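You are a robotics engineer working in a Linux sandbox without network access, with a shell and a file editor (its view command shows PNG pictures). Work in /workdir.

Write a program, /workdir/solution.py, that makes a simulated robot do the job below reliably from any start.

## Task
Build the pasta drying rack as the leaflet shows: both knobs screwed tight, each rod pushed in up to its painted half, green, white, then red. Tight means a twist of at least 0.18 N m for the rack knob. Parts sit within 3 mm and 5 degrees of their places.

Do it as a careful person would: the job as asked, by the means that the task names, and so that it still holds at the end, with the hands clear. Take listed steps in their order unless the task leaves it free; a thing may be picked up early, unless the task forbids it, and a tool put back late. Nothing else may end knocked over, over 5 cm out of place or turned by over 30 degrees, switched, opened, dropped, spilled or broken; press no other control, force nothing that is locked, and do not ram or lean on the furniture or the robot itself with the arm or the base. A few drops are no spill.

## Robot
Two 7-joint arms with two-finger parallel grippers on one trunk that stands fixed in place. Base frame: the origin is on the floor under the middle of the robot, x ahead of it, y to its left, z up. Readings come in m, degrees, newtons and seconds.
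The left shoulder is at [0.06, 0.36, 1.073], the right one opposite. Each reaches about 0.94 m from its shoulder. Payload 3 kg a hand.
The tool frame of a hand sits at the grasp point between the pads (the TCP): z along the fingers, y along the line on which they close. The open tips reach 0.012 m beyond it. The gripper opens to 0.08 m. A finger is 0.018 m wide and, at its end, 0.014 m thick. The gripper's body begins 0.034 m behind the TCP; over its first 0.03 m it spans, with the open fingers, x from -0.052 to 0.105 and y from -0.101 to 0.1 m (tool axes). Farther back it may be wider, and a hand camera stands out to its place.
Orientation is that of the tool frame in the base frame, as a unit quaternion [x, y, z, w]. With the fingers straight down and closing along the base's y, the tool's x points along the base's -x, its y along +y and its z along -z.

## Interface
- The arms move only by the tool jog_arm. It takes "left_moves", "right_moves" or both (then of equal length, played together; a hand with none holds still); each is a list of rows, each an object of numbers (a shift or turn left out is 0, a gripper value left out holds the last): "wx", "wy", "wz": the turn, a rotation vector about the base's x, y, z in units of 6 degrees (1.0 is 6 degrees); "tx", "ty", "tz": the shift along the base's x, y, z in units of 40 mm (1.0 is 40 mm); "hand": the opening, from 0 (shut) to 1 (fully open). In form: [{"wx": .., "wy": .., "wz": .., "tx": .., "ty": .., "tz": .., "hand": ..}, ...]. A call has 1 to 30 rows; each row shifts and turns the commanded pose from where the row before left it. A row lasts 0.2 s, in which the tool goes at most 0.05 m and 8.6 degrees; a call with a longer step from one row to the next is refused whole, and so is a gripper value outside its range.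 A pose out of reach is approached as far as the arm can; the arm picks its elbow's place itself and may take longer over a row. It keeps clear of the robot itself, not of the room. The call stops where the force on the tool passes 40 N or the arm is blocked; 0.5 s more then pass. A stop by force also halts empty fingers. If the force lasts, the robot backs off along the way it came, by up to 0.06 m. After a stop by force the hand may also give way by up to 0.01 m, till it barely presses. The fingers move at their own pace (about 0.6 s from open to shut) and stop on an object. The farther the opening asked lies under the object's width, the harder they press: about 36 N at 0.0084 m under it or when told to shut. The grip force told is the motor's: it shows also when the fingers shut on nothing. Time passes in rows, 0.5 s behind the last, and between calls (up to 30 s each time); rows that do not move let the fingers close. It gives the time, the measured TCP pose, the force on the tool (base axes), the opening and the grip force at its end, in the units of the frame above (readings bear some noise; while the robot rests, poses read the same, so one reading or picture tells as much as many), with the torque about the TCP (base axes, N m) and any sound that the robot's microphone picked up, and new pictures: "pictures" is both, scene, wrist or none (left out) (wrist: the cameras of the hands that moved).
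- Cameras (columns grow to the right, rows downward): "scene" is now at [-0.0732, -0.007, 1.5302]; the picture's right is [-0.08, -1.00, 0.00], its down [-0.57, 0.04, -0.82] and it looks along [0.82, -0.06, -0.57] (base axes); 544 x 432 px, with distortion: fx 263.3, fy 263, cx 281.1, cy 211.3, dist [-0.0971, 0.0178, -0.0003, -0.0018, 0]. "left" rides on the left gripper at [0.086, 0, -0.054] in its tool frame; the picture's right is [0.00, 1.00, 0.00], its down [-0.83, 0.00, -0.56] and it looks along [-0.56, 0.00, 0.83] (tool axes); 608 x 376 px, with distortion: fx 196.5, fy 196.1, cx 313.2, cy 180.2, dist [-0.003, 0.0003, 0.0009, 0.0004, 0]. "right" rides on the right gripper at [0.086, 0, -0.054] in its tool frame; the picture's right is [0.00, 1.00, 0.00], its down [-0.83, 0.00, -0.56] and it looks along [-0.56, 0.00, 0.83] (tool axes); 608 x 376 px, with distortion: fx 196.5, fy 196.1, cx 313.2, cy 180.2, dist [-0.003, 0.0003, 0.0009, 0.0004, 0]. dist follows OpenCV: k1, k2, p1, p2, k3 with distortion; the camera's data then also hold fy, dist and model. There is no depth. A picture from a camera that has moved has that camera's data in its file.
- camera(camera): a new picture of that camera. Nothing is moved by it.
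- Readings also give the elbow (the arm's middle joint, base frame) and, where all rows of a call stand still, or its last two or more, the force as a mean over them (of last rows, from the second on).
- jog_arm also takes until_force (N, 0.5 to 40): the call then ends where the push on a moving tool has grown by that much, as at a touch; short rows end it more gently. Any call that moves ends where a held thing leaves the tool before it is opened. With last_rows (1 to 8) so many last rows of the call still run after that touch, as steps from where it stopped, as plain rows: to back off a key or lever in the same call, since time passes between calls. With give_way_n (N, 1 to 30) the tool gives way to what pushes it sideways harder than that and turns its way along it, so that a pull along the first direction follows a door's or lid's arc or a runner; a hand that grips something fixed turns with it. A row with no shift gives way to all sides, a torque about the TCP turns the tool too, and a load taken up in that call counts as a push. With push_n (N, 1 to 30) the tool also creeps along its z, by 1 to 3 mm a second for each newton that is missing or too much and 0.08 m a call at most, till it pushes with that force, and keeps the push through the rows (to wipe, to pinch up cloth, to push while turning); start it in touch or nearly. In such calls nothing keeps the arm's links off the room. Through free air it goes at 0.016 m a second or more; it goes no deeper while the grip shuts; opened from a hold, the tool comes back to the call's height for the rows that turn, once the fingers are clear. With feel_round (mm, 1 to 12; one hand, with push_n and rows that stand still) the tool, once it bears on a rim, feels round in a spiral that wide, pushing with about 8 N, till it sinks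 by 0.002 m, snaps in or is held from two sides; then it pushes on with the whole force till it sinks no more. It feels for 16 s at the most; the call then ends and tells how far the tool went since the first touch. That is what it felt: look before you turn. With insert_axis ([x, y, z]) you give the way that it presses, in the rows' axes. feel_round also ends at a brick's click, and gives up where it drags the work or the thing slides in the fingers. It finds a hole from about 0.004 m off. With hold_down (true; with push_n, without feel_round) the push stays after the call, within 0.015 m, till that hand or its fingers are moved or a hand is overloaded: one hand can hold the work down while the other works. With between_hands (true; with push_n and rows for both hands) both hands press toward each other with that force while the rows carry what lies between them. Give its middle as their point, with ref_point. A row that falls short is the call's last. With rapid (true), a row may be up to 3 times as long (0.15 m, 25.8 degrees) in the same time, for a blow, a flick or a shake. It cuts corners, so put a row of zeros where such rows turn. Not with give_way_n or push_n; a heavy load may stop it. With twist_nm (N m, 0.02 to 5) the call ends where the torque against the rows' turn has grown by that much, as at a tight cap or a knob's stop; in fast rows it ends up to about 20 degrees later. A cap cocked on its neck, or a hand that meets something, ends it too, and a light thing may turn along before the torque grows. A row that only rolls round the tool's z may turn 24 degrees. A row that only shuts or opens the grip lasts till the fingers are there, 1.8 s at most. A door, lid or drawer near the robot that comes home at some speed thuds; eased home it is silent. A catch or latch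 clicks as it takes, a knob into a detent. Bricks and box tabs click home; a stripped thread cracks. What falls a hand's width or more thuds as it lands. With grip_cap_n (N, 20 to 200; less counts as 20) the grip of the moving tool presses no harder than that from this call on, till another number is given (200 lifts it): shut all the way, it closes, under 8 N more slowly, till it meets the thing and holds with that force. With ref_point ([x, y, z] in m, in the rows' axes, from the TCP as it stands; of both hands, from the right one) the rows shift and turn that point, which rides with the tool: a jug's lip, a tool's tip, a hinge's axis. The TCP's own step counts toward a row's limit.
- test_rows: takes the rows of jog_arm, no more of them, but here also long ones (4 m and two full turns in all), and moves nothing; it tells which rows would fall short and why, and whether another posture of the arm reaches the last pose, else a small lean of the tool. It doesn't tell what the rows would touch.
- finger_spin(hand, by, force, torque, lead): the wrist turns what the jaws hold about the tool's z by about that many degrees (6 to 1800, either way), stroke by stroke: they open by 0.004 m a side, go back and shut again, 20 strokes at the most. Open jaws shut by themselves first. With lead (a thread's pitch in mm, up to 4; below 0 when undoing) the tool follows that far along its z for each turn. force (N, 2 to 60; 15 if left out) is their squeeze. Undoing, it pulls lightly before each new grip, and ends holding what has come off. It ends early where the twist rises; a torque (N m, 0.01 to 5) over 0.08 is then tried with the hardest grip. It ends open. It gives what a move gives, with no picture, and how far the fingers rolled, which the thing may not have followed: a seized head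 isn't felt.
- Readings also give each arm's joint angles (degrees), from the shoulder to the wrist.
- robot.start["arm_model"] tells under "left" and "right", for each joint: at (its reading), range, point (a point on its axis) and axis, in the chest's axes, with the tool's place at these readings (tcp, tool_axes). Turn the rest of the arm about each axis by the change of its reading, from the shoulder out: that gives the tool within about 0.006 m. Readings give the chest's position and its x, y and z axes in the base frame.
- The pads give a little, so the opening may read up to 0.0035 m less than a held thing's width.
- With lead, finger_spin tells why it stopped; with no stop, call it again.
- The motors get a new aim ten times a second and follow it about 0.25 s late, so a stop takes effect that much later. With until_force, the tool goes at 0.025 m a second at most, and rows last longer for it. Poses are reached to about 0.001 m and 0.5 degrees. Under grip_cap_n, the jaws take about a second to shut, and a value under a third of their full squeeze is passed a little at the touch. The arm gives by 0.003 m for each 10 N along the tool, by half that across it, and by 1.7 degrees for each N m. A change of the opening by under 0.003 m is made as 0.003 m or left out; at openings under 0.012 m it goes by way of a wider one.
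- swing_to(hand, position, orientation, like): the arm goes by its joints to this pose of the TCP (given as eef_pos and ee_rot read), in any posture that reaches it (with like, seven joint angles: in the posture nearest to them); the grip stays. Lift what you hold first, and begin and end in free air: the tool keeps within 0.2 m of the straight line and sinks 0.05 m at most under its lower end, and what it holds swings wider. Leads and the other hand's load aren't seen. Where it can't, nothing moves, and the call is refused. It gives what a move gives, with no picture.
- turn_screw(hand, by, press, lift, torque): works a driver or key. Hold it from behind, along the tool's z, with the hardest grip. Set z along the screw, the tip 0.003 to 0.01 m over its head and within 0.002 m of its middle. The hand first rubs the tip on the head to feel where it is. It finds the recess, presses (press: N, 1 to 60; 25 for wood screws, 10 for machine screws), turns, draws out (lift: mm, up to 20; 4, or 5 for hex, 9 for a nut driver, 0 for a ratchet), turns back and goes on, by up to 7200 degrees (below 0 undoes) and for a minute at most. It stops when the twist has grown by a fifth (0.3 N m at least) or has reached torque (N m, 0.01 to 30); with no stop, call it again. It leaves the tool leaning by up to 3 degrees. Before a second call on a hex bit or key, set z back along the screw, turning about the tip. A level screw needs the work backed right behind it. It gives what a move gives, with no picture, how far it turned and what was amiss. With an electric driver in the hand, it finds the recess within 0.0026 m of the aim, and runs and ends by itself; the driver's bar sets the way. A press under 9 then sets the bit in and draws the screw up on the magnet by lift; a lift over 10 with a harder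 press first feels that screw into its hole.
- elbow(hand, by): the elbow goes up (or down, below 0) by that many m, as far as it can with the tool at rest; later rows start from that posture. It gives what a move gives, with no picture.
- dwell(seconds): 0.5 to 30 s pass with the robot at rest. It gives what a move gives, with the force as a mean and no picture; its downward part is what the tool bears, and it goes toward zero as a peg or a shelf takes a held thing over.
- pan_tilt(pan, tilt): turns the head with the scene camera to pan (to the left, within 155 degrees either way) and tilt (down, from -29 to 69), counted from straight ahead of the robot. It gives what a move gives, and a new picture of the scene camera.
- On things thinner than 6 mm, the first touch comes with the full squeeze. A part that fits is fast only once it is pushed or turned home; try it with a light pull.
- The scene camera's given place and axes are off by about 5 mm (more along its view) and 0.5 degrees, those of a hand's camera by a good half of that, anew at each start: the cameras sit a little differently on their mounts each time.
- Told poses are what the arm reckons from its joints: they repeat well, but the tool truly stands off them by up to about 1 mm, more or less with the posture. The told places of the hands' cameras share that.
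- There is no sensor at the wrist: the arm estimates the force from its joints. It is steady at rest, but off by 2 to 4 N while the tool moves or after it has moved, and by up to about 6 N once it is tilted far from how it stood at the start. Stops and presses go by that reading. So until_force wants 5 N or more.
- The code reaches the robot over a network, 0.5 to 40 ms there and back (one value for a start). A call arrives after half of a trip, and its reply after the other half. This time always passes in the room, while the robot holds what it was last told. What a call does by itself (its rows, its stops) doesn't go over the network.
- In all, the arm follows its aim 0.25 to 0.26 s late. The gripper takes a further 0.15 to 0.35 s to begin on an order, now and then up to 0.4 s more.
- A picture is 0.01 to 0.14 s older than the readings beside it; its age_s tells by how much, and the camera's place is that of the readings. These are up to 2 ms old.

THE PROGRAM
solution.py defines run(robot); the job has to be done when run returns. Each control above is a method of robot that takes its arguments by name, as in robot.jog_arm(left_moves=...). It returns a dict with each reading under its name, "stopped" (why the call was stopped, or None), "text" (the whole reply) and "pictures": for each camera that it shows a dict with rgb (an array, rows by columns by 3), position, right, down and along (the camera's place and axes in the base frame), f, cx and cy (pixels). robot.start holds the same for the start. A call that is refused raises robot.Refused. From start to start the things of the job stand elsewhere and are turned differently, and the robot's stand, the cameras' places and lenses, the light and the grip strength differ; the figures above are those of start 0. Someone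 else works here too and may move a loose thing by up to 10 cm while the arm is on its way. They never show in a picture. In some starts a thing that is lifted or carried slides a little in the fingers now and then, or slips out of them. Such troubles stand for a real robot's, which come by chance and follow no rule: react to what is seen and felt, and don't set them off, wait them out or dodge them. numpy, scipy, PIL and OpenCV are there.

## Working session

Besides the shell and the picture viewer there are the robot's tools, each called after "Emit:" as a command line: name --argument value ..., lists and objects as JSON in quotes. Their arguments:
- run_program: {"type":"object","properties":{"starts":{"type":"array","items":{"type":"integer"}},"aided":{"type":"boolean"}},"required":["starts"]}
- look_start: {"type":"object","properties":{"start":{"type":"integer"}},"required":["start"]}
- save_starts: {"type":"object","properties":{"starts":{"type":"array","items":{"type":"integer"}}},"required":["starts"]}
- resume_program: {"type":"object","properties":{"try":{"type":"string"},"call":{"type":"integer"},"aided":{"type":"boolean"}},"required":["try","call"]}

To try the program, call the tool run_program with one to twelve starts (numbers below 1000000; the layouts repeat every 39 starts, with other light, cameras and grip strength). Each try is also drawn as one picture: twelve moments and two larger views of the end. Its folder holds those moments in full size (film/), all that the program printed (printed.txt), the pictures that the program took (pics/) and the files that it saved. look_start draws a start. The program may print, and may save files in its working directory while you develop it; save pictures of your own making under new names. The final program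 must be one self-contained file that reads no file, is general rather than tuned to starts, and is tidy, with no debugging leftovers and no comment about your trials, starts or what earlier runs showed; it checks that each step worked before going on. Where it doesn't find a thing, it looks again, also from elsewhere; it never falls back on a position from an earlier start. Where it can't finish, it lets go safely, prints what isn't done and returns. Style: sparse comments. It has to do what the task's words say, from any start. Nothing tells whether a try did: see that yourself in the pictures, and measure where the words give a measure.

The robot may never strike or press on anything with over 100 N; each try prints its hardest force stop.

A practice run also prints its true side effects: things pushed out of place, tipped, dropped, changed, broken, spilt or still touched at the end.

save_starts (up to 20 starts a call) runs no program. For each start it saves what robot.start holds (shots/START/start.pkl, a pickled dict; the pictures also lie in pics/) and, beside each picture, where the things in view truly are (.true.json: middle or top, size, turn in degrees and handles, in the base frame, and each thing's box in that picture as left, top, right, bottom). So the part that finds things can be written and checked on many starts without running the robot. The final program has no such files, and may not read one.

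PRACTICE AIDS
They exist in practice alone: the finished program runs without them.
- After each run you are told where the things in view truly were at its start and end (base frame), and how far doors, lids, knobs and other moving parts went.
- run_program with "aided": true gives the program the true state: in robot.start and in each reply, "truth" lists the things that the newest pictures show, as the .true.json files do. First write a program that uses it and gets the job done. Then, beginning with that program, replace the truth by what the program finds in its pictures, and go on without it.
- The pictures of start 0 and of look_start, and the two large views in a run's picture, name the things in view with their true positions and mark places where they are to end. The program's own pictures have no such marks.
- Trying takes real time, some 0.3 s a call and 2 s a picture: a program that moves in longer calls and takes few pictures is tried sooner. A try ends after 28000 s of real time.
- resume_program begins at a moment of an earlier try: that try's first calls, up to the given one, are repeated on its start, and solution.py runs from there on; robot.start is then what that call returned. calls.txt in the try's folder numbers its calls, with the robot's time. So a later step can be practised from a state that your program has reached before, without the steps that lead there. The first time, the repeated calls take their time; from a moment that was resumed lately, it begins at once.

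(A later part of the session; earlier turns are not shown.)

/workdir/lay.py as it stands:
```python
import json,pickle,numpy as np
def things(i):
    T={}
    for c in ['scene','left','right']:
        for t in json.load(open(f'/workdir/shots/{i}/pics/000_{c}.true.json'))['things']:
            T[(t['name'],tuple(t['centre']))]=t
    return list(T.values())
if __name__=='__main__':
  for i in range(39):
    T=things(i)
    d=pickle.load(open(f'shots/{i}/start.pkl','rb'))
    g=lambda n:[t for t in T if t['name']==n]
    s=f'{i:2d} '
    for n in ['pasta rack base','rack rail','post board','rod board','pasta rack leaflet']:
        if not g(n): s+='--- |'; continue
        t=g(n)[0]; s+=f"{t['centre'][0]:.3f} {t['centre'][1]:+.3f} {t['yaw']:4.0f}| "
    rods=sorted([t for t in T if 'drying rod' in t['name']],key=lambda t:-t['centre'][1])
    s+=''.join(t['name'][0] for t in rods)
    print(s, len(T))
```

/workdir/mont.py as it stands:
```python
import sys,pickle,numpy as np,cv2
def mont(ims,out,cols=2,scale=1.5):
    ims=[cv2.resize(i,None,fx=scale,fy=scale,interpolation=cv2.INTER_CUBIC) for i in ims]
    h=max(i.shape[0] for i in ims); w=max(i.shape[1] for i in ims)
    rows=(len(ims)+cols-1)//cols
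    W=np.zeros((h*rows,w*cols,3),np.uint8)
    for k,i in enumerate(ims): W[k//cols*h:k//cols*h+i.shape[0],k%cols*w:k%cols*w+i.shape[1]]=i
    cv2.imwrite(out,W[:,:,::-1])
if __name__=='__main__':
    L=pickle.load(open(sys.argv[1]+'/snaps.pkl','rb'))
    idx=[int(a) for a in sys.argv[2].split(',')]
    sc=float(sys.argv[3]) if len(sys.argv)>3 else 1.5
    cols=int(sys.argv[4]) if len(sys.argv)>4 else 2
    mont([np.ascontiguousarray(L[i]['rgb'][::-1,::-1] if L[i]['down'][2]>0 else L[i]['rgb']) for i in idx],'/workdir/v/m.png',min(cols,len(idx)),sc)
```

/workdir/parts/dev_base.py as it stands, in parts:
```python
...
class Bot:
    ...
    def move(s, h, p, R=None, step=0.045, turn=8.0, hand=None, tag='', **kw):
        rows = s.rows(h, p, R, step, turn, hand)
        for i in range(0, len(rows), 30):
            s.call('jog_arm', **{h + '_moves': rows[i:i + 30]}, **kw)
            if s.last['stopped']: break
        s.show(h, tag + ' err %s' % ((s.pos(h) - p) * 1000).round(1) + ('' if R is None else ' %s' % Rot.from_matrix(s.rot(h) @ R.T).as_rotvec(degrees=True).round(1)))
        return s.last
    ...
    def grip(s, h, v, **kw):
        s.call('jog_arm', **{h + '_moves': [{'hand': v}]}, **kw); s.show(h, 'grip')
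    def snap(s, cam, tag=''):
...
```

View /workdir/v/m1.png

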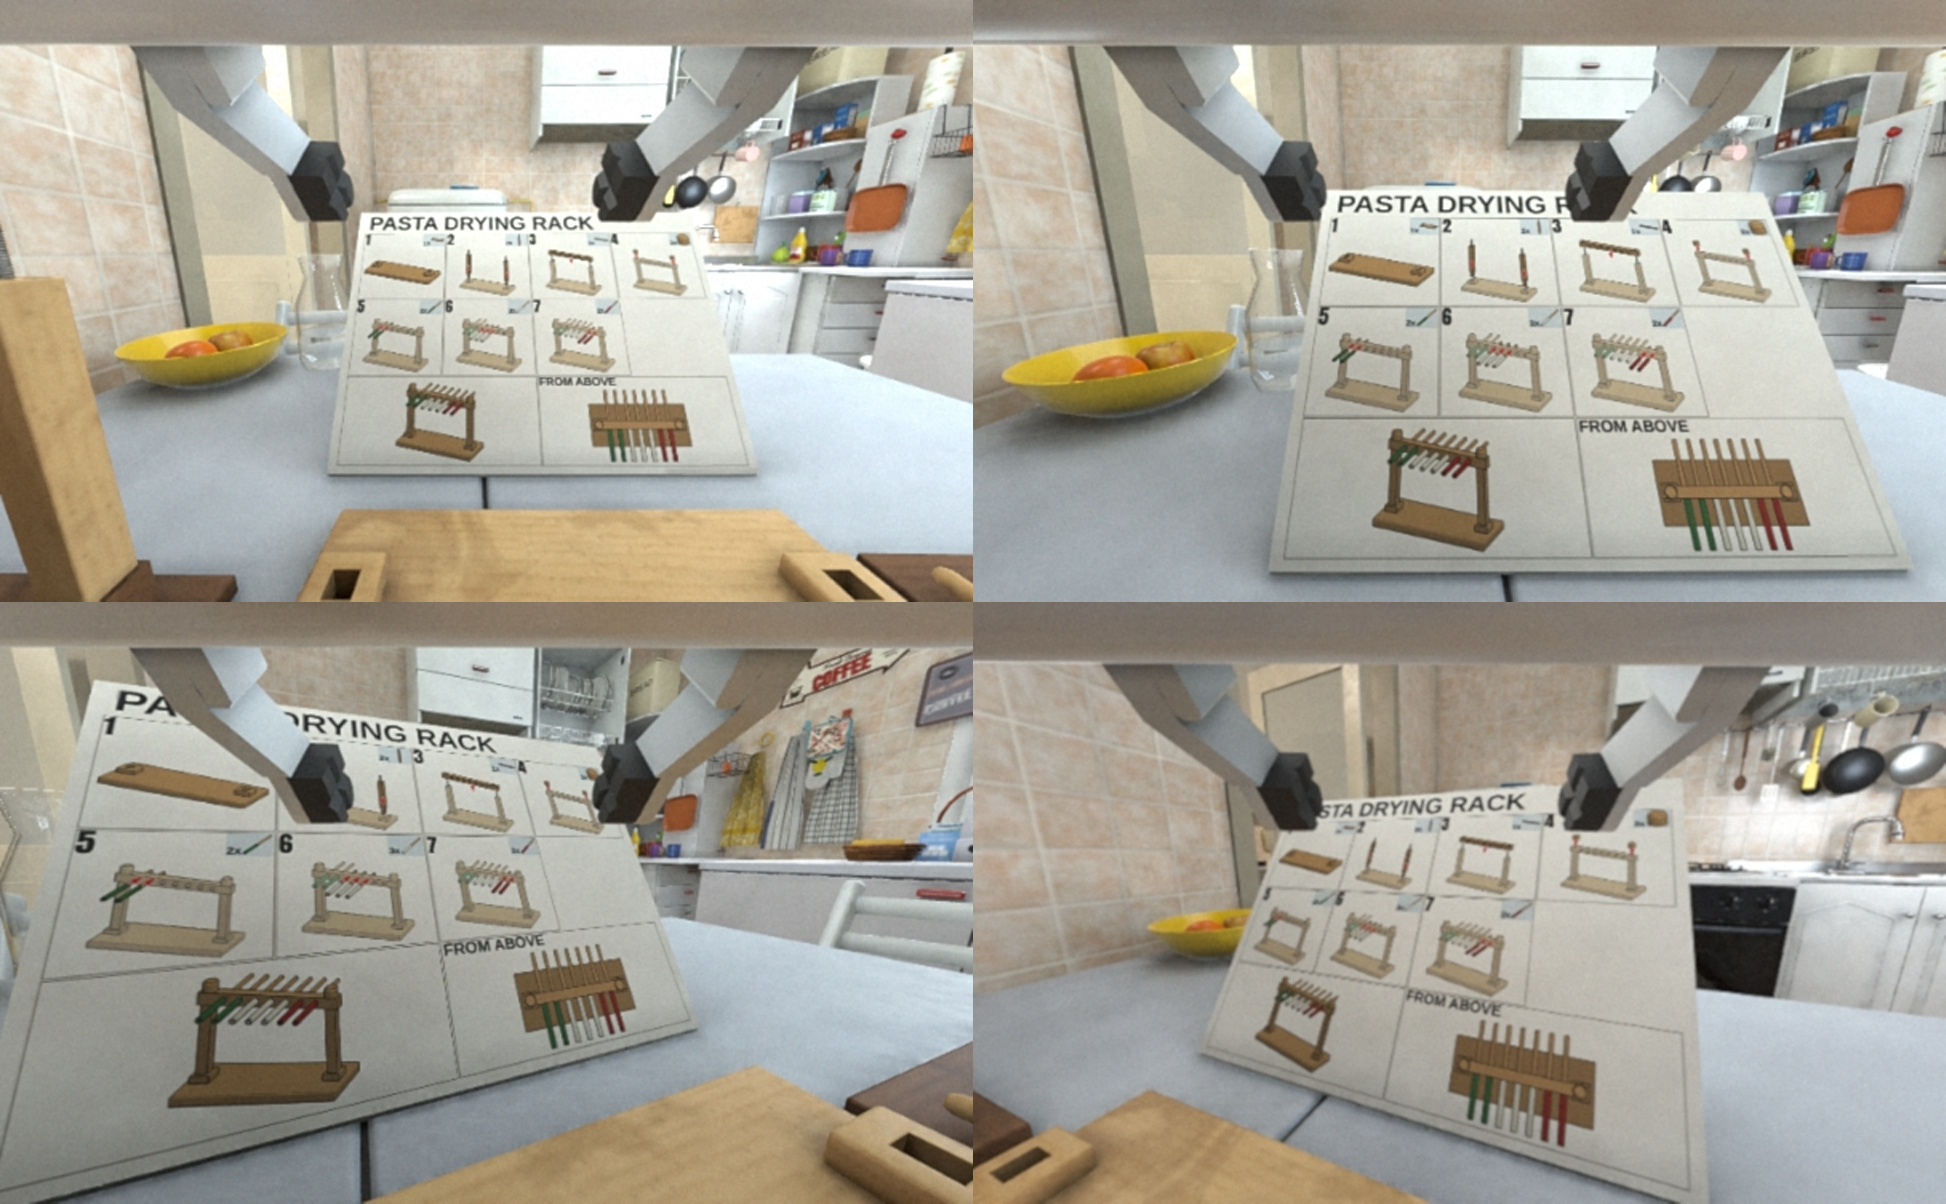

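View /workdir/v/m.png

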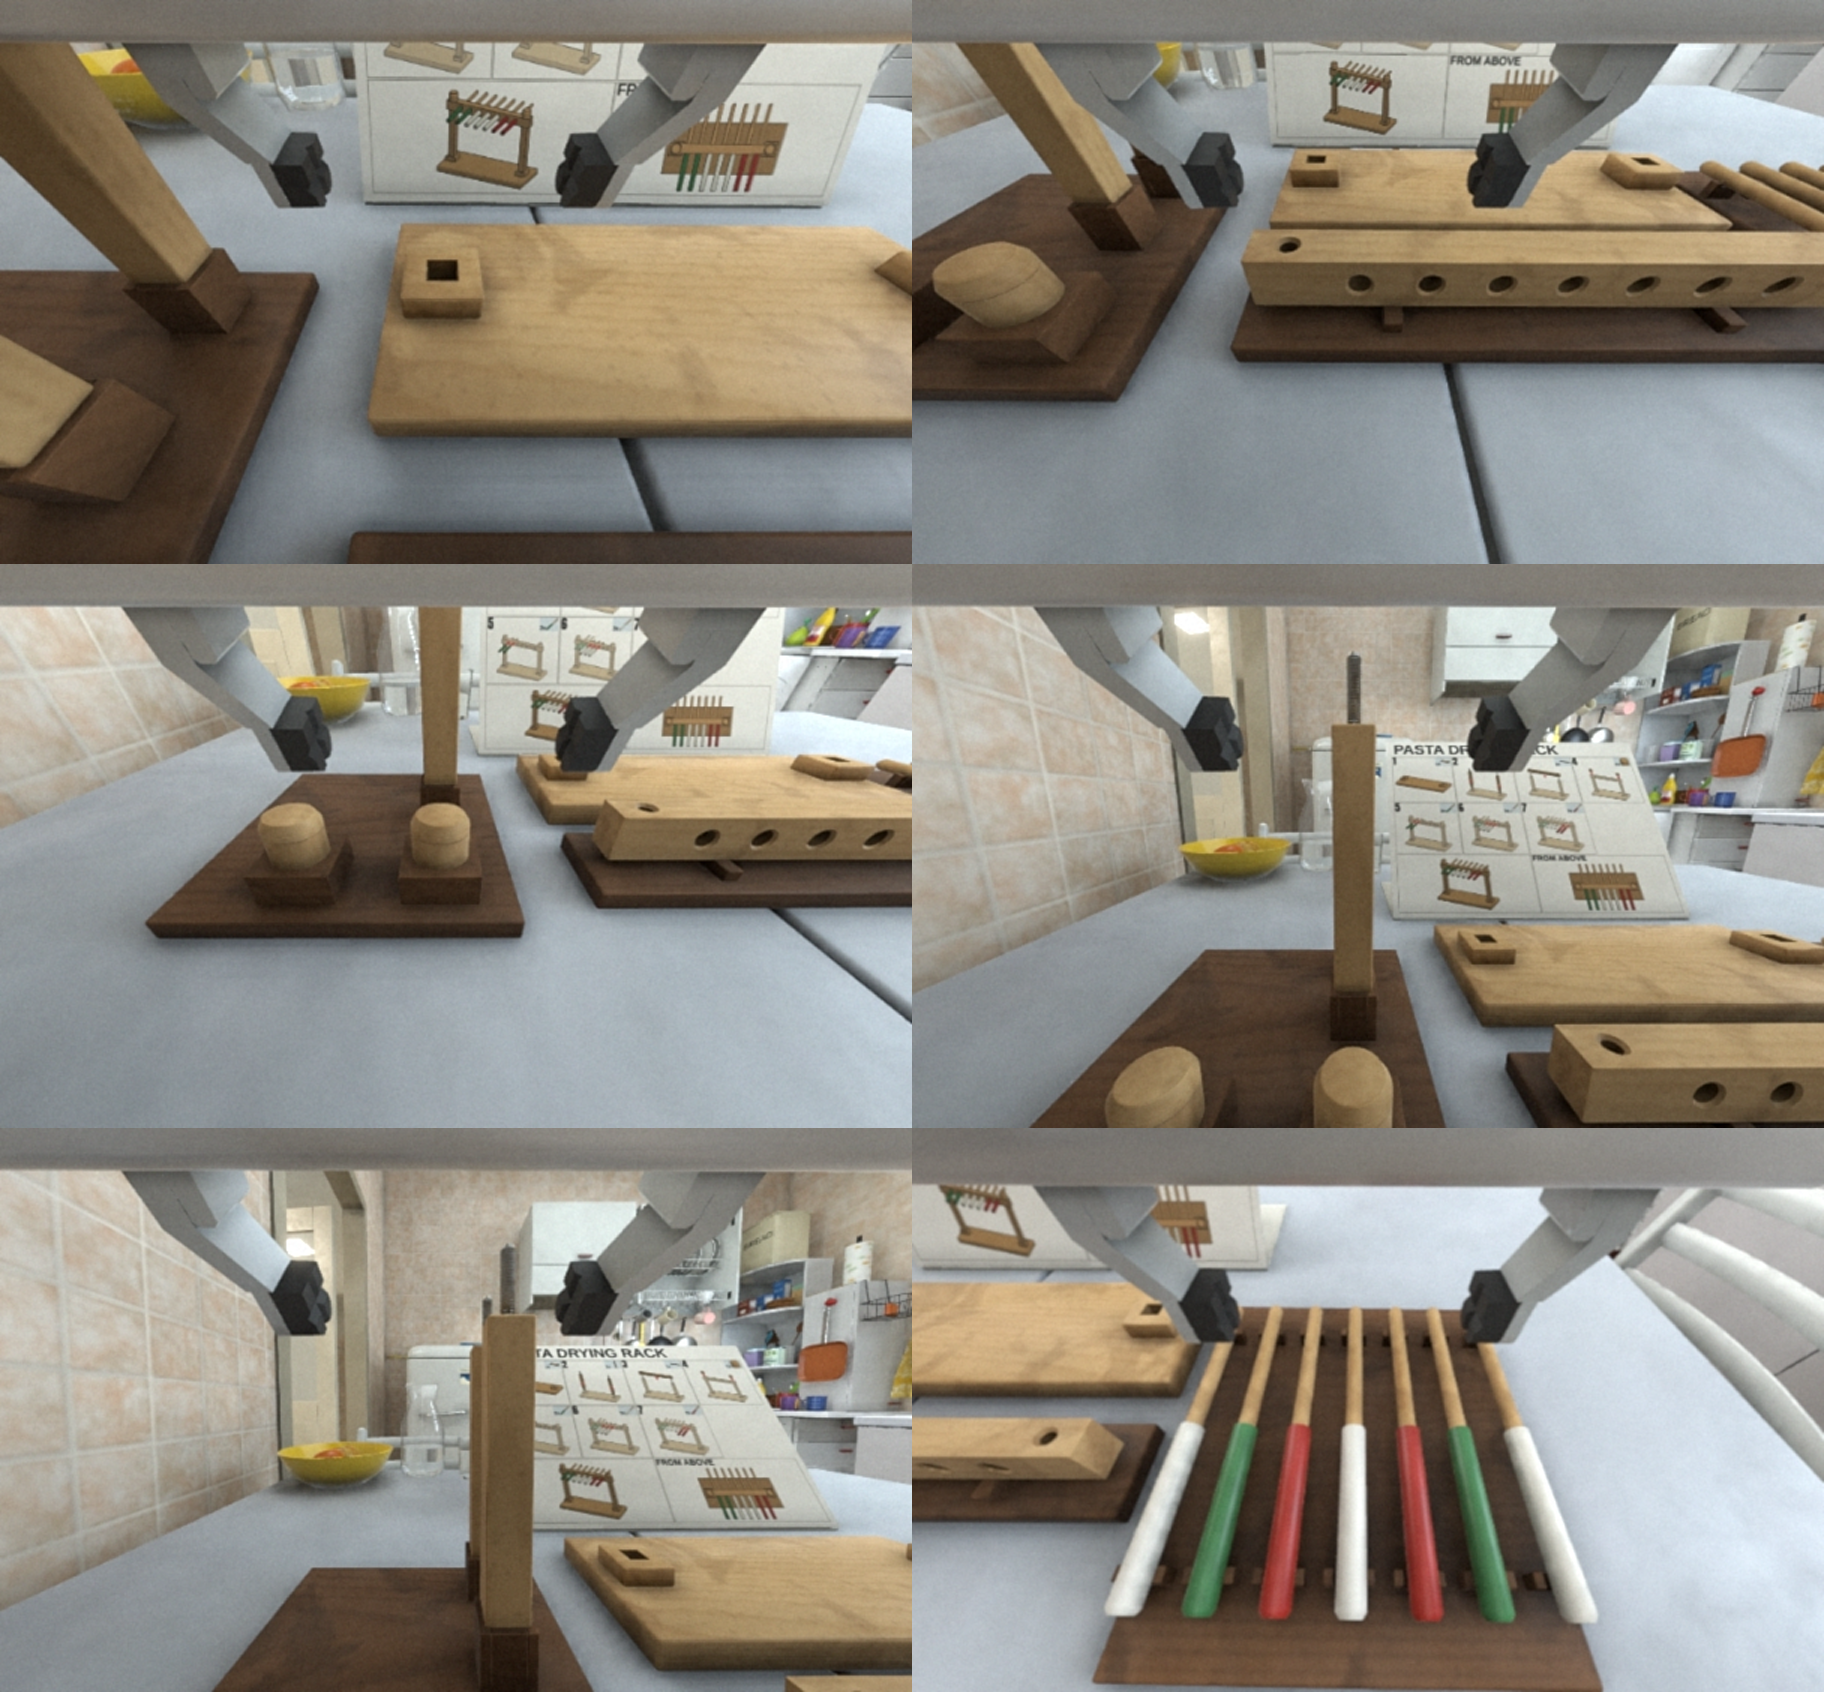

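```bash
cd /workdir; cat > kin.py <<'E'
import pickle,numpy as np
from scipy.spatial.transform import Rotation as Rot
from scipy.optimize import least_squares
np.set_printoptions(precision=4, suppress=True, linewidth=200)
M=pickle.load(open('/workdir/shots/0/start.pkl','rb'))['arm_model']
CH=np.array([0,0,1.073])
DOWN = np.diag([-1.0, 1.0, -1.0])
def rz(d): return Rot.from_euler('z', d, degrees=True).as_matrix()
def ry(d): return Rot.from_euler('y', d, degrees=True).as_matrix()
def rx(d): return Rot.from_euler('x', d, degrees=True).as_matrix()
def ori(lean=0, yaw=0, roll=0): return rz(yaw) @ ry(-lean) @ DOWN @ rz(roll)
def rod(a,t):
    K=np.array([[0,-a[2],a[1]],[a[2],0,-a[0]],[-a[1],a[0],0]]); return np.eye(3)+np.sin(t)*K+(1-np.cos(t))*K@K
def fk(h,q,full=False):
    m=M[h]; R=np.eye(3); t=np.zeros(3); P=[];A=[]
    for i in range(7):
        a=np.array(m['axis'][i]); a=a/np.linalg.norm(a); p=np.array(m['point'][i])
        P.append(R@p+t+CH); A.append(R@a)
        r=rod(a,np.radians(q[i]-m['at'][i])); t=t+R@(p-r@p); R=R@r
    p=R@np.array(m['tcp'])+t+CH; RR=R@np.array(m['tool_axes']).T
    return (p,RR,np.array(P),np.array(A)) if full else (p,RR)
def ik(h,p,R,q0=None,margin=2,tries=3):
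    lo,hi=np.array(M[h]['range']).T; lo=lo+margin; hi=hi-margin
    best=None; rng=np.random.default_rng(0)
    for k in range(tries):
        q=np.array(q0 if q0 is not None else [10,30,5,80,0,40,0.]) if k==0 else np.array([10,30,0,80,0,40,-45.])+rng.normal(size=7)*[30,20,40,20,70,30,80]
        q=np.clip(q,lo+1,hi-1)
        def f(q):
            a,B=fk(h,q); return np.r_[(a-p)*1000,Rot.from_matrix(B@R.T).as_rotvec(degrees=True)*3]
        def J(q):
            a,B,P,A=fk(h,q,True); return np.r_[np.cross(A,a-P).T*1000*np.pi/180,A.T*3]
        s=least_squares(f,q,J,bounds=(lo,hi),max_nfev=60)
        e=np.linalg.norm(s.fun)
        if best is None or e<best[0]: best=(e,s.x)
        if e<0.3: break
    return best
if __name__=='__main__':
    for bx in (0.72,0.77,0.82,0.87):
      for by in (0.033,0.133,0.233):
        for side in (1,-1):
          s=f'{bx} {by} {side:+d}: '
          for h in ('left','right'):
            p=np.array([bx,by+side*0.139,1.0]); yaw=np.degrees(np.arctan2(p[1]-(0.36 if h=='left' else -0.36),p[0]-0.06))
            ok=[l for l in (0,5,10,15,20,30,45,60,75,90) if ik(h,p,ori(l,yaw),tries=1)[0]<0.5]
            s+=f'{h} {ok} '
          print(s)
E
python3 kin.py
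```

```text
0.72 0.033 +1: left [0, 5, 10, 15, 20, 30, 45] right [15, 20, 30, 45, 60] 
0.72 0.033 -1: left [5, 10, 15, 20, 30, 45] right [0, 5, 10, 15, 20, 30, 45, 60] 
0.72 0.133 +1: left [0, 5, 10, 15, 20, 30, 45] right [45, 60, 75] 
0.72 0.133 -1: left [0, 5, 10, 15, 20, 30, 45, 60] right [0, 5, 10, 15, 20, 30, 45, 60] 
0.72 0.233 +1: left [0, 5, 10, 15, 20, 30, 45] right [] 
0.72 0.233 -1: left [0, 5, 10, 15, 20, 30, 45, 60] right [5, 10, 15, 20, 30, 45, 60, 75] 
0.77 0.033 +1: left [0, 5, 10, 15, 20, 30, 45, 60] right [30, 45, 60, 75] 
0.77 0.033 -1: left [15, 20, 30, 45, 60] right [0, 5, 10, 15, 20, 30, 45, 60] 
0.77 0.133 +1: left [0, 5, 10, 15, 20, 30, 45, 60] right [] 
0.77 0.133 -1: left [5, 10, 15, 20, 30, 45, 60] right [0, 5, 10, 15, 20, 30, 45, 60] 
0.77 0.233 +1: left [0, 5, 10, 15, 20, 30, 45, 60] right [] 
0.77 0.233 -1: left [0, 5, 10, 15, 20, 30, 45, 60] right [15, 20, 30, 45, 60] 
0.82 0.033 +1: left [0, 5, 10, 15, 20, 30, 45, 60] right [45, 60, 75] 
0.82 0.033 -1: left [30, 60, 75] right [5, 10, 15, 20, 30, 45, 60] 
0.82 0.133 +1: left [0, 5, 10, 15, 20, 30, 45, 60] right [] 
0.82 0.133 -1: left [15, 20, 30, 45, 60] right [15, 20, 30, 45, 60] 
0.82 0.233 +1: left [0, 5, 10, 15, 20, 30, 45, 60] right [] 
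0.82 0.233 -1: left [5, 10, 15, 20, 30, 45, 60] right [30, 45, 60, 75] 
0.87 0.033 +1: left [10, 15, 20, 30, 45, 60] right [] 
0.87 0.033 -1: left [60, 75] right [15, 20, 30, 45, 60] 
0.87 0.133 +1: left [5, 10, 15, 20, 30, 45, 60] right [] 
0.87 0.133 -1: left [30, 45, 60, 75] right [30, 45, 60, 75] 
0.87 0.233 +1: left [5, 10, 15, 20, 30, 45, 60] right [] 
0.87 0.233 -1: left [20, 30, 45, 60] right [60, 75] 
```

```bash
cd /workdir; cat > cam.py <<'E'
import numpy as np,cv2,pickle
np.set_printoptions(precision=4, suppress=True, linewidth=200)
def axes(p): return np.array([p['right'],p['down'],p['along']])
def K(p): return np.array([[p['f'],0,p['cx']],[0,p.get('fy',p['f']),p['cy']],[0,0,1]])
def proj(p,X):
    X=np.atleast_2d(X).astype(float); c=(X-p['position'])@axes(p).T
    return cv2.projectPoints(c,np.zeros(3),np.zeros(3),K(p),np.array(p['dist'],float))[0][:,0]
def ray(p,uv):
    n=cv2.undistortPoints(np.array(uv,float).reshape(-1,1,2),K(p),np.array(p['dist'],float))[:,0]
    return np.c_[n,np.ones(len(n))]@axes(p)
def hit(p,uv,ax,val):
    d=ray(p,uv); return p['position']+d*((val-p['position'][ax])/d[:,ax])[:,None]
E
python3 - <<'E'
from cam import *
L=pickle.load(open('/workdir/runs/004_start0/snaps.pkl','rb'))
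def un(x,y,ox=0,oy=0): return [607-((x-ox+.5)/1.5-.5),375-((y-oy+.5)/1.5-.5)]
p=L[3]
print('socket',hit(p,[un(427,260),un(458,260),un(458,281),un(427,281)],2,0.798))
print('collar',hit(p,[un(405,247),un(480,247),un(483,299),un(401,299)],2,0.798))
print('base',hit(p,[un(400,225),un(369,421)],2,0.782))
p=L[4]
print('holes',hit(p,[un(x,284,912) for x in (1360,1431,1502,1573,1643,1712,1782)],0,0.669))
print('vhole',hit(p,[un(1290,245,912),un(1278,245,912),un(1302,245,912)],2,0.812))
p=L[7]
print('post',hit(p,[un(1333,725,912,564),un(1375,725,912,564),un(1335,992,912,564)],0,0.727), hit(p,[un(1347,655,912,564),un(1360,655,912,564)],0,0.739))
p=L[9]
print('rod',hit(p,[un(1352,1618,912,1128),un(1341,1426,912,1128),un(1364,1426,912,1128),un(1344,1420,912,1128),un(1362,1420,912,1128),un(1355,1308,912,1128)],2,0.79))
E
```

```text
socket [[0.8277 0.1814 0.798 ]
 [0.8279 0.1649 0.798 ]
 [0.8117 0.1655 0.798 ]
 [0.8115 0.1809 0.798 ]]
collar [[0.8389 0.1941 0.798 ]
 [0.8394 0.1521 0.798 ]
 [0.7996 0.1542 0.798 ]
 [0.7992 0.1926 0.798 ]]
base [[0.8853 0.203  0.782 ]
 [0.7493 0.2016 0.782 ]]
holes [[ 0.669   0.1382  0.7985]
 [ 0.669   0.1034  0.7987]
 [ 0.669   0.0686  0.799 ]
 [ 0.669   0.0338  0.7992]
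 [ 0.669  -0.0007  0.7994]
 [ 0.669  -0.0348  0.7995]
 [ 0.669  -0.0695  0.7997]]
vhole [[0.6821 0.1724 0.812 ]
 [0.6821 0.1783 0.812 ]
 [0.6822 0.1666 0.812 ]]
post [[0.727  0.3093 0.9664]
 [0.727  0.2871 0.9665]
 [0.727  0.3094 0.8088]] [[0.739  0.3021 1.005 ]
 [0.739  0.2951 1.005 ]]
rod [[ 0.5949 -0.2799  0.79  ]
 [ 0.7015 -0.2721  0.79  ]
 [ 0.7015 -0.2874  0.79  ]
 [ 0.7063 -0.274   0.79  ]
 [ 0.7064 -0.2861  0.79  ]
 [ 0.8304 -0.2816  0.79  ]]
```

```bash
cd /workdir
cat > parts/ex2.py <<'E'
def tr(p, names):
    for t in p['truth']:
        if any(n in t['name'] for n in names): print('   ', {k: v for k, v in t.items() if k not in ('box', 'size')})
def run(robot):
    b = Bot(robot); h = 'left'
    R = ori(48)
    for px, sy in ((0.739, -0.107), (0.811, 0.173)):
        g = np.array([px, 0.298, 0.954])
        b.move(h, g + [-0.04, 0, 0.06], R)
        b.move(h, g, R, step=0.02); b.move(h, g, R)
        b.snap(h)
        b.grip(h, 0)
        tr(b.snap(h), ['rack post'])
        b.move(h, g + [0, 0, 0.01], R, step=0.005)
        b.move(h, g + [0, 0, 0.06], R, step=0.02)
        tr(b.snap(h), ['rack post'])
        s = np.array([0.82, sy, 0.954 - 0.009])
        b.move(h, [px, 0.2, 1.01], R)
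        b.move(h, s + [0, 0, 0.06], R)
        b.move(h, s + [0, 0, 0.038], R)
        b.move(h, s + [0, 0, 0.038], R)
        tr(b.snap(h), ['rack post', 'base'])
        for dz in (0.032, 0.028, 0.024, 0.016, 0.008, 0.004, 0.002, 0, -0.002, -0.004):
            b.move(h, s + [0, 0, dz], R, step=0.002)
        tr(b.snap(h), ['rack post', 'base'])
        b.grip(h, 1)
        b.move(h, s + [-0.05, 0, 0.07], R)
        tr(b.snap(h), ['rack post', 'base'])
E
cat parts/dev_base.py parts/ex2.py > solution.py
```

```text
(no output)
```

Emit:
run_program --starts '[0]' --aided true

```text
start 0: the program ran to its end; ended at 55 s after 56 calls; force stops 0; side effects: none; picture: runs/005_start0/film.png
truly, at the start (base frame, m): rack post middle [0.739, 0.298, 0.89], turned -90.0 degrees; rack post middle [0.811, 0.298, 0.89], turned -90.0 degrees; rack rail middle [0.682, 0.033, 0.797], turned -90.0 degrees; green drying rod middle [0.715, -0.21, 0.79], turned -91.0 degrees; green drying rod middle [0.712, -0.352, 0.79], turned -91.0 degrees; white drying rod middle [0.715, -0.174, 0.79], turned -91.0 degrees; white drying rod middle [0.714, -0.282, 0.79], turned -91.0 degrees; white drying rod middle [0.712, -0.39, 0.79], turned -91.0 degrees; red drying rod middle [0.714, -0.246, 0.79], turned -91.0 degrees; red drying rod middle [0.713, -0.318, 0.79], turned -91.0 degrees; rack knob middle [0.66, 0.378, 0.807], turned -90.0 degrees; rack knob middle [0.66, 0.298, 0.807], turned -90.0 degrees; rail board middle [0.682, 0.033, 0.771], turned -90.0 degrees; pasta rack base middle [0.82, 0.033, 0.779], turned -90.0 degrees; post board middle [0.735, 0.353, 0.783], turned -90.0 degrees; rod board middle [0.714, -0.281, 0.774], turned -91.0 degrees
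truly, at the end (base frame, m): rack post middle [0.82, -0.107, 0.881], turned -90.0 degrees; rack post middle [0.82, 0.173, 0.882], turned -90.0 degrees; rack rail middle [0.682, 0.033, 0.797], turned -90.0 degrees; green drying rod middle [0.715, -0.21, 0.79], turned -91.0 degrees; green drying rod middle [0.712, -0.352, 0.79], turned -91.0 degrees; white drying rod middle [0.715, -0.174, 0.79], turned -91.0 degrees; white drying rod middle [0.714, -0.282, 0.79], turned -91.0 degrees; white drying rod middle [0.712, -0.39, 0.79], turned -91.0 degrees; red drying rod middle [0.714, -0.246, 0.79], turned -91.0 degrees; red drying rod middle [0.713, -0.318, 0.79], turned -91.0 degrees; rack knob middle [0.66, 0.378, 0.807], turned -90.0 degrees; rack knob middle [0.66, 0.298, 0.807], turned -90.0 degrees; pasta rack base middle [0.82, 0.033, 0.779], turned -90.0 degrees; rail board middle [0.682, 0.033, 0.771], turned -90.0 degrees; post board middle [0.735, 0.353, 0.783], turned -90.0 degrees; pasta rack leaflet middle [1.045, 0.033, 0.893], turned -90.0 degrees
 -13  95 -61   2  73] left joints allow a turn about the tool's z of: [290.0, -150.0]
47 t47 l  err [-0.3  0.   0.2] [-0.1 -0.2 -0.4] [0.8197 0.173  0.9532] F [0.1, 0.5, -2.0] T [-0.03, -0.18, 0.0] o 0.0239 35.9 q [ 21  39 -14  94 -62   1  75] left joints allow a turn about the tool's z of: [290.0, -150.0]
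48 t49 l  err [ 0.  -0.3 -0.8] [ 0.2 -0.   0.2] [0.82   0.1727 0.9482] F [0.4, 0.3, -1.6] T [0.11, 0.19, 0.0] o 0.0239 36.0 q [ 22  40 -15  94 -62   1  76] left joints allow a turn about the tool's z of: [290.0, -150.0]
49 t49 l  err [0.3 0.2 0. ] [-0.   0.1  0.1] [0.8203 0.1732 0.947 ] F [0.1, 1.0, -1.7] T [0.25, -0.04, 0.05] o 0.0239 35.9 q [ 22  40 -15  94 -62   1  76] left joints allow a turn about the tool's z of: [290.0, -150.0]
50 t50 l  err [-0.6 -0.3  0.7] [ 0.  -0.1  0. ] [0.8194 0.1727 0.9457] F [1.0, 1.5, -1.6] T [0.48, -0.24, 0.1] o 0.0239 35.8 q [ 22  40 -16  94 -62   0  77] left joints allow a turn about the tool's z of: [290.0, -150.0]
51 t51 l  err [ 0.  -0.1  1.7] [ 0. -0.  0.] [0.82   0.1729 0.9447] F [0.5, 0.6, 2.6] T [0.37, -0.09, 0.21] o 0.0239 35.6 q [ 22  40 -16  94 -62   0  76] left joints allow a turn about the tool's z of: [290.0, -150.0]
52 t52 l  err [-0.2 -0.2  3.7] [ 0.  -0.1  0. ] [0.8198 0.1728 0.9447] F [0.2, 1.0, 7.7] T [0.42, 0.0, 0.21] o 0.0239 36.2 q [ 22  40 -16  94 -62   0  76] left joints allow a turn about the tool's z of: [290.0, -150.0]
    {'name': 'rack post', 'centre': [0.82, -0.107, 0.881], 'yaw': -90.0, 'tilt': 0, 'foot_top_z': [0.767, 0.996]}
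    {'name': 'rack post', 'centre': [0.819, 0.173, 0.882], 'yaw': -90.0, 'tilt': 0, 'foot_top_z': [0.767, 0.996]}
    {'name': 'pasta rack base', 'centre': [0.82, 0.033, 0.779], 'yaw': -90.0, 'tilt': 0, 'foot_top_z': [0.76, 0.798]}
54 t54 l grip [0.8199 0.1726 0.9446] F [0.5, -0.4, -0.7] T [0.04, -0.1, 0.18] o 0.08 0.0 q [ 22  40 -16  94 -62   1  76] left joints allow a turn about the tool's z of: [290.0, -150.0]
55 t55 l  err [ 0.   0.3 -5. ] [-0.1 -0.  -0. ] [0.77   0.1733 1.01  ] F [0.8, 0.2, -0.8] T [-0.11, -0.05, 0.1] o 0.08 0.1 q [ 24  26 -16 106 -63   3  75] left joints allow a turn about the tool's z of: [290.0, -150.0]
    {'name': 'rack post', 'centre': [0.82, -0.107, 0.881], 'yaw': -90.0, 'tilt': 0, 'foot_top_z': [0.767, 0.996]}
    {'name': 'rack post', 'centre': [0.82, 0.173, 0.882], 'yaw': -90.0, 'tilt': 0, 'foot_top_z': [0.767, 0.996]}
    {'name': 'pasta rack base', 'centre': [0.82, 0.033, 0.779], 'yaw': -90.0, 'tilt': 0, 'foot_top_z': [0.76, 0.798]}
```

```bash
cd /workdir; cat > pr.sh <<'E'
#!/bin/bash
d=${1:-$(ls -d /workdir/runs/* | tail -1)}
echo $d
sed -e 's/\(| \)\?\(left\|right\) joints allow a turn about the tool.s z of: \[[^]]*\]//g' $d/printed.txt | cut -c1-${W:-330}
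E
chmod +x pr.sh; ./pr.sh
```

```text
/workdir/runs/005_start0
1 t2 l  err [-0.5  1.7  0.9] [ 0.1 -0.2  0.2] [0.6985 0.2997 1.0149] F [1.5, 1.9, -2.1] T [-0.17, 0.01, -0.09] o 0.08 0.1 q [ 49  21 -56 126 -60 -17  69] 
2 t4 l  err [ 0.4 -1.2 -0.6] [ 0.  -0.1  0. ] [0.7394 0.2968 0.9534] F [0.5, 0.0, -0.6] T [0.0, 0.08, 0.09] o 0.08 0.0 q [ 42  36 -51 117 -55 -24  73] 
3 t4 l  err [ 0.4 -0.1  0.3] [ 0.1 -0.1  0. ] [0.7394 0.2979 0.9543] F [0.5, 0.3, -1.2] T [-0.01, -0.06, 0.0] o 0.08 0.2 q [ 42  36 -51 117 -55 -24  72] 
5 t6 l grip [0.7394 0.298  0.9544] F [0.5, 0.3, -1.0] T [0.01, -0.08, 0.0] o 0.0239 36.1 q [ 42  36 -51 117 -55 -24  72] 
    {'name': 'rack post', 'centre': [0.739, 0.298, 0.891], 'yaw': -90.0, 'tilt': 0, 'foot_top_z': [0.776, 1.005]}
    {'name': 'rack post', 'centre': [0.811, 0.298, 0.89], 'yaw': -90.0, 'tilt': 0, 'foot_top_z': [0.776, 1.005]}
7 t7 l  err [-0.6 -0.3  0. ] [ 0.2 -0.1 -0.1] [0.7384 0.2977 0.964 ] F [0.0, -0.2, -3.1] T [-0.01, -0.24, 0.14] o 0.0239 35.9 q [ 42  34 -50 118 -57 -22  73] 
8 t8 l  err [ 0.4  0.2 -0.5] [-0.3  0.5  0.1] [0.7394 0.2982 1.0135] F [0.7, 0.2, -1.9] T [0.01, -0.03, 0.01] o 0.0239 36.1 q [ 16  20 -21 116 -70  -8  73] 
    {'name': 'rack post', 'centre': [0.739, 0.298, 0.95], 'yaw': -90.0, 'tilt': 1, 'foot_top_z': [0.835, 1.065]}
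    {'name': 'rack post', 'centre': [0.811, 0.298, 0.89], 'yaw': -90.0, 'tilt': 0, 'foot_top_z': [0.776, 1.005]}
10 t9 l  err [-0.3  0.   0.5] [-0.1 -0.1 -0.2] [0.7387 0.2    1.0105] F [0.0, -0.7, -2.2] T [0.07, -0.14, 0.06] o 0.0239 36.4 q [ 30  22 -25 113 -73  -1  84] 
11 t12 l  err [ 0.4 -0.6 -0.4] [ 0.3 -0.2 -0.1] [ 0.8204 -0.1076  1.0046] F [-0.2, -0.8, -1.8] T [0.12, -0.08, 0.11] o 0.0239 35.9 q [ 35  57  -2  54 -44  35  63] 
12 t12 l  err [0.5 0.3 0.7] [-0.3 -0.1 -0.1] [ 0.8205 -0.1067  0.9837] F [0.8, 0.7, -1.6] T [-0.17, -0.03, -0.04] o 0.0239 35.4 q [ 35  58  -3  54 -45  33  65] 
13 t13 l  err [ 0.3  0.3 -1. ] [ 0.3 -0.2  0.4] [ 0.8203 -0.1067  0.982 ] F [0.5, 0.7, -2.2] T [-0.03, -0.09, -0.01] o 0.0239 35.9 q [ 35  59  -3  54 -45  34  66] 
    {'name': 'rack post', 'centre': [0.82, -0.106, 0.918], 'yaw': -90.0, 'tilt': 0, 'foot_top_z': [0.804, 1.033]}
    {'name': 'rack post', 'centre': [0.811, 0.298, 0.89], 'yaw': -90.0, 'tilt': 0, 'foot_top_z': [0.776, 1.005]}
    {'name': 'pasta rack base', 'centre': [0.82, 0.033, 0.779], 'yaw': -90.0, 'tilt': 0, 'foot_top_z': [0.76, 0.798]}
15 t14 l  err [-0.7  0.   0.6] [-0.3  0.4 -0.2] [ 0.8193 -0.107   0.9776] F [0.2, 0.5, -2.2] T [-0.12, -0.03, 0.12] o 0.0239 36.5 q [ 35  59  -2  54 -44  33  65] 
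16 t15 l  err [-0.3  0.1 -0.1] [ 0.1 -0.2 -0.2] [ 0.8197 -0.1069  0.9729] F [0.5, 0.0, -1.8] T [-0.09, -0.04, -0.01] o 0.0239 35.8 q [ 35  59  -3  54 -45  32  66] 
17 t16 l  err [ 0.1 -0.2 -0.6] [ 0.  -0.2  0.3] [ 0.8201 -0.1072  0.9684] F [0.5, 0.2, -2.1] T [-0.03, -0.03, 0.16] o 0.0239 36.2 q [ 35  60  -3  54 -45  33  66] 
18 t18 l  err [ 0.6 -0.1  0.6] [-0.   0.4 -0.3] [ 0.8206 -0.1071  0.9616] F [1.1, 0.3, -1.6] T [0.0, -0.28, -0.01] o 0.0239 35.9 q [ 35  60  -3  54 -45  32  66] 
19 t19 l  err [ 0.1 -0.2 -0.1] [0.1 0.4 0.4] [ 0.8201 -0.1072  0.9529] F [0.7, 0.4, -1.1] T [0.07, 0.08, 0.16] o 0.0239 36.3 q [ 35  61  -4  53 -45  32  67] 
20 t20 l  err [-0.3  0.3  0.1] [-0.1 -0.3 -0. ] [ 0.8197 -0.1067  0.9491] F [-0.2, 0.8, -0.8] T [0.01, 0.22, 0.11] o 0.0239 36.5 q [ 36  61  -4  54 -46  30  68] 
21 t21 l  err [-0.6  0.1 -0.9] [-0.2 -0.5 -0.2] [ 0.8194 -0.1069  0.9461] F [0.7, 0.1, -1.6] T [-0.14, 0.05, 0.16] o 0.0239 36.3 q [ 36  61  -5  54 -46  30  68] 
22 t22 l  err [0.5 0.1 0.3] [ 0.   0.2 -0.1] [ 0.8205 -0.1069  0.9453] F [2.2, -0.2, -0.1] T [-0.05, -0.01, -0.01] o 0.0239 35.9 q [ 35  62  -4  53 -45  31  67] 
23 t23 l  err [-0.5  0.1  2. ] [ 0.  -0.2  0.3] [ 0.8195 -0.1069  0.945 ] F [1.9, -0.3, 3.0] T [0.02, -0.03, -0.01] o 0.0239 36.1 q [ 36  62  -4  54 -46  31  68] 
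24 t24 l  err [0.  0.  4.1] [ 0.1 -0.  -0.2] [ 0.82   -0.107   0.9451] F [1.0, 1.2, 8.1] T [0.13, 0.04, 0.07] o 0.0239 35.7 q [ 36  62  -4  54 -45  31  67] 
    {'name': 'rack post', 'centre': [0.82, -0.107, 0.882], 'yaw': -90.0, 'tilt': 0, 'foot_top_z': [0.767, 0.996]}
    {'name': 'rack post', 'centre': [0.811, 0.298, 0.89], 'yaw': -90.0, 'tilt': 0, 'foot_top_z': [0.776, 1.005]}
    {'name': 'pasta rack base', 'centre': [0.82, 0.033, 0.779], 'yaw': -90.0, 'tilt': 0, 'foot_top_z': [0.76, 0.798]}
26 t26 l grip [ 0.8199 -0.1069  0.945 ] F [1.1, 0.2, 0.2] T [0.07, 0.08, 0.07] o 0.08 0.1 q [ 36  62  -4  54 -45  31  68] 
27 t27 l  err [ 0.3 -0.6 -5.5] [-0.  -0.  -0.3] [ 0.7703 -0.1076  1.0095] F [1.3, 0.5, -1.3] T [-0.03, 0.13, 0.08] o 0.08 0.1 q [ 39  46  -6  72 -48  30  72] 
    {'name': 'rack post', 'centre': [0.82, -0.107, 0.881], 'yaw': -90.0, 'tilt': 0, 'foot_top_z': [0.767, 0.996]}
    {'name': 'rack post', 'centre': [0.811, 0.298, 0.89], 'yaw': -90.0, 'tilt': 0, 'foot_top_z': [0.776, 1.005]}
    {'name': 'pasta rack base', 'centre': [0.82, 0.033, 0.779], 'yaw': -90.0, 'tilt': 0, 'foot_top_z': [0.76, 0.798]}
29 t30 l  err [ 0.  -0.3 -0.6] [0.1 0.2 0. ] [0.771  0.2977 1.0134] F [0.5, -0.2, -1.2] T [-0.05, -0.06, -0.05] o 0.08 0.1 q [ 10  23 -13 112 -56  -6  59] 
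30 t31 l  err [-0.2  0.7  0. ] [0.1 0.2 0.3] [0.8108 0.2987 0.954 ] F [0.1, 0.6, -0.2] T [-0.1, -0.06, 0.19] o 0.08 0.1 q [ 13  36 -18 103 -54  -9  61] 
31 t32 l  err [ 0.8  0.5 -1.1] [-0.3 -0.2 -0.1] [0.8118 0.2985 0.9529] F [0.9, 1.8, -0.8] T [-0.12, 0.06, 0.01] o 0.08 0.1 q [ 14  36 -18 102 -54 -10  61] 
33 t34 l grip [0.8119 0.2986 0.9535] F [1.3, 1.3, -0.3] T [-0.12, 0.24, -0.08] o 0.0239 36.6 q [ 14  36 -18 102 -54 -10  61] 
    {'name': 'rack post', 'centre': [0.82, -0.107, 0.881], 'yaw': -90.0, 'tilt': 0, 'foot_top_z': [0.767, 0.996]}
    {'name': 'rack post', 'centre': [0.811, 0.299, 0.891], 'yaw': -90.0, 'tilt': 0, 'foot_top_z': [0.776, 1.005]}
35 t35 l  err [-0.7 -0.3  0.1] [-0.1 -0.2 -0. ] [0.8103 0.2977 0.9641] F [1.2, 1.5, -2.1] T [-0.01, -0.03, -0.05] o 0.0239 36.0 q [ 12  34 -16 103 -55  -9  60] 
36 t36 l  err [ 0.4 -0.1 -0.5] [0.  0.4 0. ] [0.8114 0.2979 1.0135] F [0.8, 0.3, -1.3] T [-0.21, 0.08, 0.15] o 0.0239 36.4 q [  0  28   0 104 -51  -1  50] 
    {'name': 'rack post', 'centre': [0.82, -0.107, 0.881], 'yaw': -90.0, 'tilt': 0, 'foot_top_z': [0.767, 0.996]}
    {'name': 'rack post', 'centre': [0.81, 0.298, 0.951], 'yaw': -90.0, 'tilt': 0, 'foot_top_z': [0.836, 1.065]}
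38 t38 l  err [0.2 1.2 0.8] [ 0.  -0.2  0. ] [0.8112 0.2012 1.0108] F [0.6, -0.1, -2.4] T [0.1, -0.01, 0.11] o 0.0239 35.6 q [ 13  30  -6 100 -57   4  65] 
39 t39 l  err [-0.5 -0.5 -0.3] [-0.2  0.1  0.1] [0.8195 0.1725 1.0047] F [0.7, 0.1, -2.2] T [0.08, -0.14, -0.02] o 0.0239 36.5 q [ 15  33  -6  96 -56   7  65] 
40 t40 l  err [ 0.2  0.3 -0.6] [ 0.4 -0.   0.2] [0.8202 0.1733 0.9824] F [0.8, 0.0, -2.1] T [-0.01, -0.05, 0.19] o 0.0239 36.0 q [ 18  35 -10  95 -59   5  69] 
41 t41 l  err [ 0.2 -0.7  0.1] [-0.  -0.1  0.1] [0.8202 0.1723 0.9831] F [0.5, 0.2, -2.6] T [0.11, -0.13, 0.13] o 0.0239 35.6 q [ 17  35  -9  95 -58   5  69] 
    {'name': 'rack post', 'centre': [0.82, -0.107, 0.881], 'yaw': -90.0, 'tilt': 0, 'foot_top_z': [0.767, 0.996]}
    {'name': 'rack post', 'centre': [0.82, 0.172, 0.92], 'yaw': -90.0, 'tilt': 0, 'foot_top_z': [0.805, 1.035]}
    {'name': 'pasta rack base', 'centre': [0.82, 0.033, 0.779], 'yaw': -90.0, 'tilt': 0, 'foot_top_z': [0.76, 0.798]}
43 t42 l  err [-0.5  0.3 -0.2] [ 0.  -0.  -0.4] [0.8195 0.1733 0.9768] F [1.3, -0.6, -2.3] T [-0.04, -0.1, 0.05] o 0.0239 36.2 q [ 18  36 -10  95 -59   4  70] 
44 t43 l  err [-0.2 -0.4  0.6] [-0.  -0.   0.1] [0.8198 0.1726 0.9736] F [0.9, 0.0, -2.6] T [-0.06, -0.22, 0.02] o 0.0239 35.9 q [ 19  36 -11  95 -60   4  71] 
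45 t45 l  err [0.6 0.  0. ] [-0.  -0.   0.1] [0.8206 0.173  0.969 ] F [0.6, 0.1, -2.5] T [0.04, -0.14, 0.13] o 0.0239 36.1 q [ 19  37 -12  95 -60   3  72] 
46 t46 l  err [-0.1  0.2 -0.2] [-0.  -0.   0.1] [0.8199 0.1732 0.9608] F [0.8, 0.0, -1.9] T [0.06, 0.08, 0.13] o 0.0239 35.6 q [ 20  38 -13  95 -61   2  73] 
47 t47 l  err [-0.3  0.   0.2] [-0.1 -0.2 -0.4] [0.8197 0.173  0.9532] F [0.1, 0.5, -2.0] T [-0.03, -0.18, 0.0] o 0.0239 35.9 q [ 21  39 -14  94 -62   1  75] 
48 t49 l  err [ 0.  -0.3 -0.8] [ 0.2 -0.   0.2] [0.82   0.1727 0.9482] F [0.4, 0.3, -1.6] T [0.11, 0.19, 0.0] o 0.0239 36.0 q [ 22  40 -15  94 -62   1  76] 
49 t49 l  err [0.3 0.2 0. ] [-0.   0.1  0.1] [0.8203 0.1732 0.947 ] F [0.1, 1.0, -1.7] T [0.25, -0.04, 0.05] o 0.0239 35.9 q [ 22  40 -15  94 -62   1  76] 
50 t50 l  err [-0.6 -0.3  0.7] [ 0.  -0.1  0. ] [0.8194 0.1727 0.9457] F [1.0, 1.5, -1.6] T [0.48, -0.24, 0.1] o 0.0239 35.8 q [ 22  40 -16  94 -62   0  77] 
51 t51 l  err [ 0.  -0.1  1.7] [ 0. -0.  0.] [0.82   0.1729 0.9447] F [0.5, 0.6, 2.6] T [0.37, -0.09, 0.21] o 0.0239 35.6 q [ 22  40 -16  94 -62   0  76] 
52 t52 l  err [-0.2 -0.2  3.7] [ 0.  -0.1  0. ] [0.8198 0.1728 0.9447] F [0.2, 1.0, 7.7] T [0.42, 0.0, 0.21] o 0.0239 36.2 q [ 22  40 -16  94 -62   0  76] 
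    {'name': 'rack post', 'centre': [0.82, -0.107, 0.881], 'yaw': -90.0, 'tilt': 0, 'foot_top_z': [0.767, 0.996]}
    {'name': 'rack post', 'centre': [0.819, 0.173, 0.882], 'yaw': -90.0, 'tilt': 0, 'foot_top_z': [0.767, 0.996]}
    {'name': 'pasta rack base', 'centre': [0.82, 0.033, 0.779], 'yaw': -90.0, 'tilt': 0, 'foot_top_z': [0.76, 0.798]}
54 t54 l grip [0.8199 0.1726 0.9446] F [0.5, -0.4, -0.7] T [0.04, -0.1, 0.18] o 0.08 0.0 q [ 22  40 -16  94 -62   1  76] 
55 t55 l  err [ 0.   0.3 -5. ] [-0.1 -0.  -0. ] [0.77   0.1733 1.01  ] F [0.8, 0.2, -0.8] T [-0.11, -0.05, 0.1] o 0.08 0.1 q [ 24  26 -16 106 -63   3  75] 
    {'name': 'rack post', 'centre': [0.82, -0.107, 0.881], 'yaw': -90.0, 'tilt': 0, 'foot_top_z': [0.767, 0.996]}
    {'name': 'rack post', 'centre': [0.82, 0.173, 0.882], 'yaw': -90.0, 'tilt': 0, 'foot_top_z': [0.767, 0.996]}
    {'name': 'pasta rack base', 'centre': [0.82, 0.033, 0.779], 'yaw': -90.0, 'tilt': 0, 'foot_top_z': [0.76, 0.798]}
```

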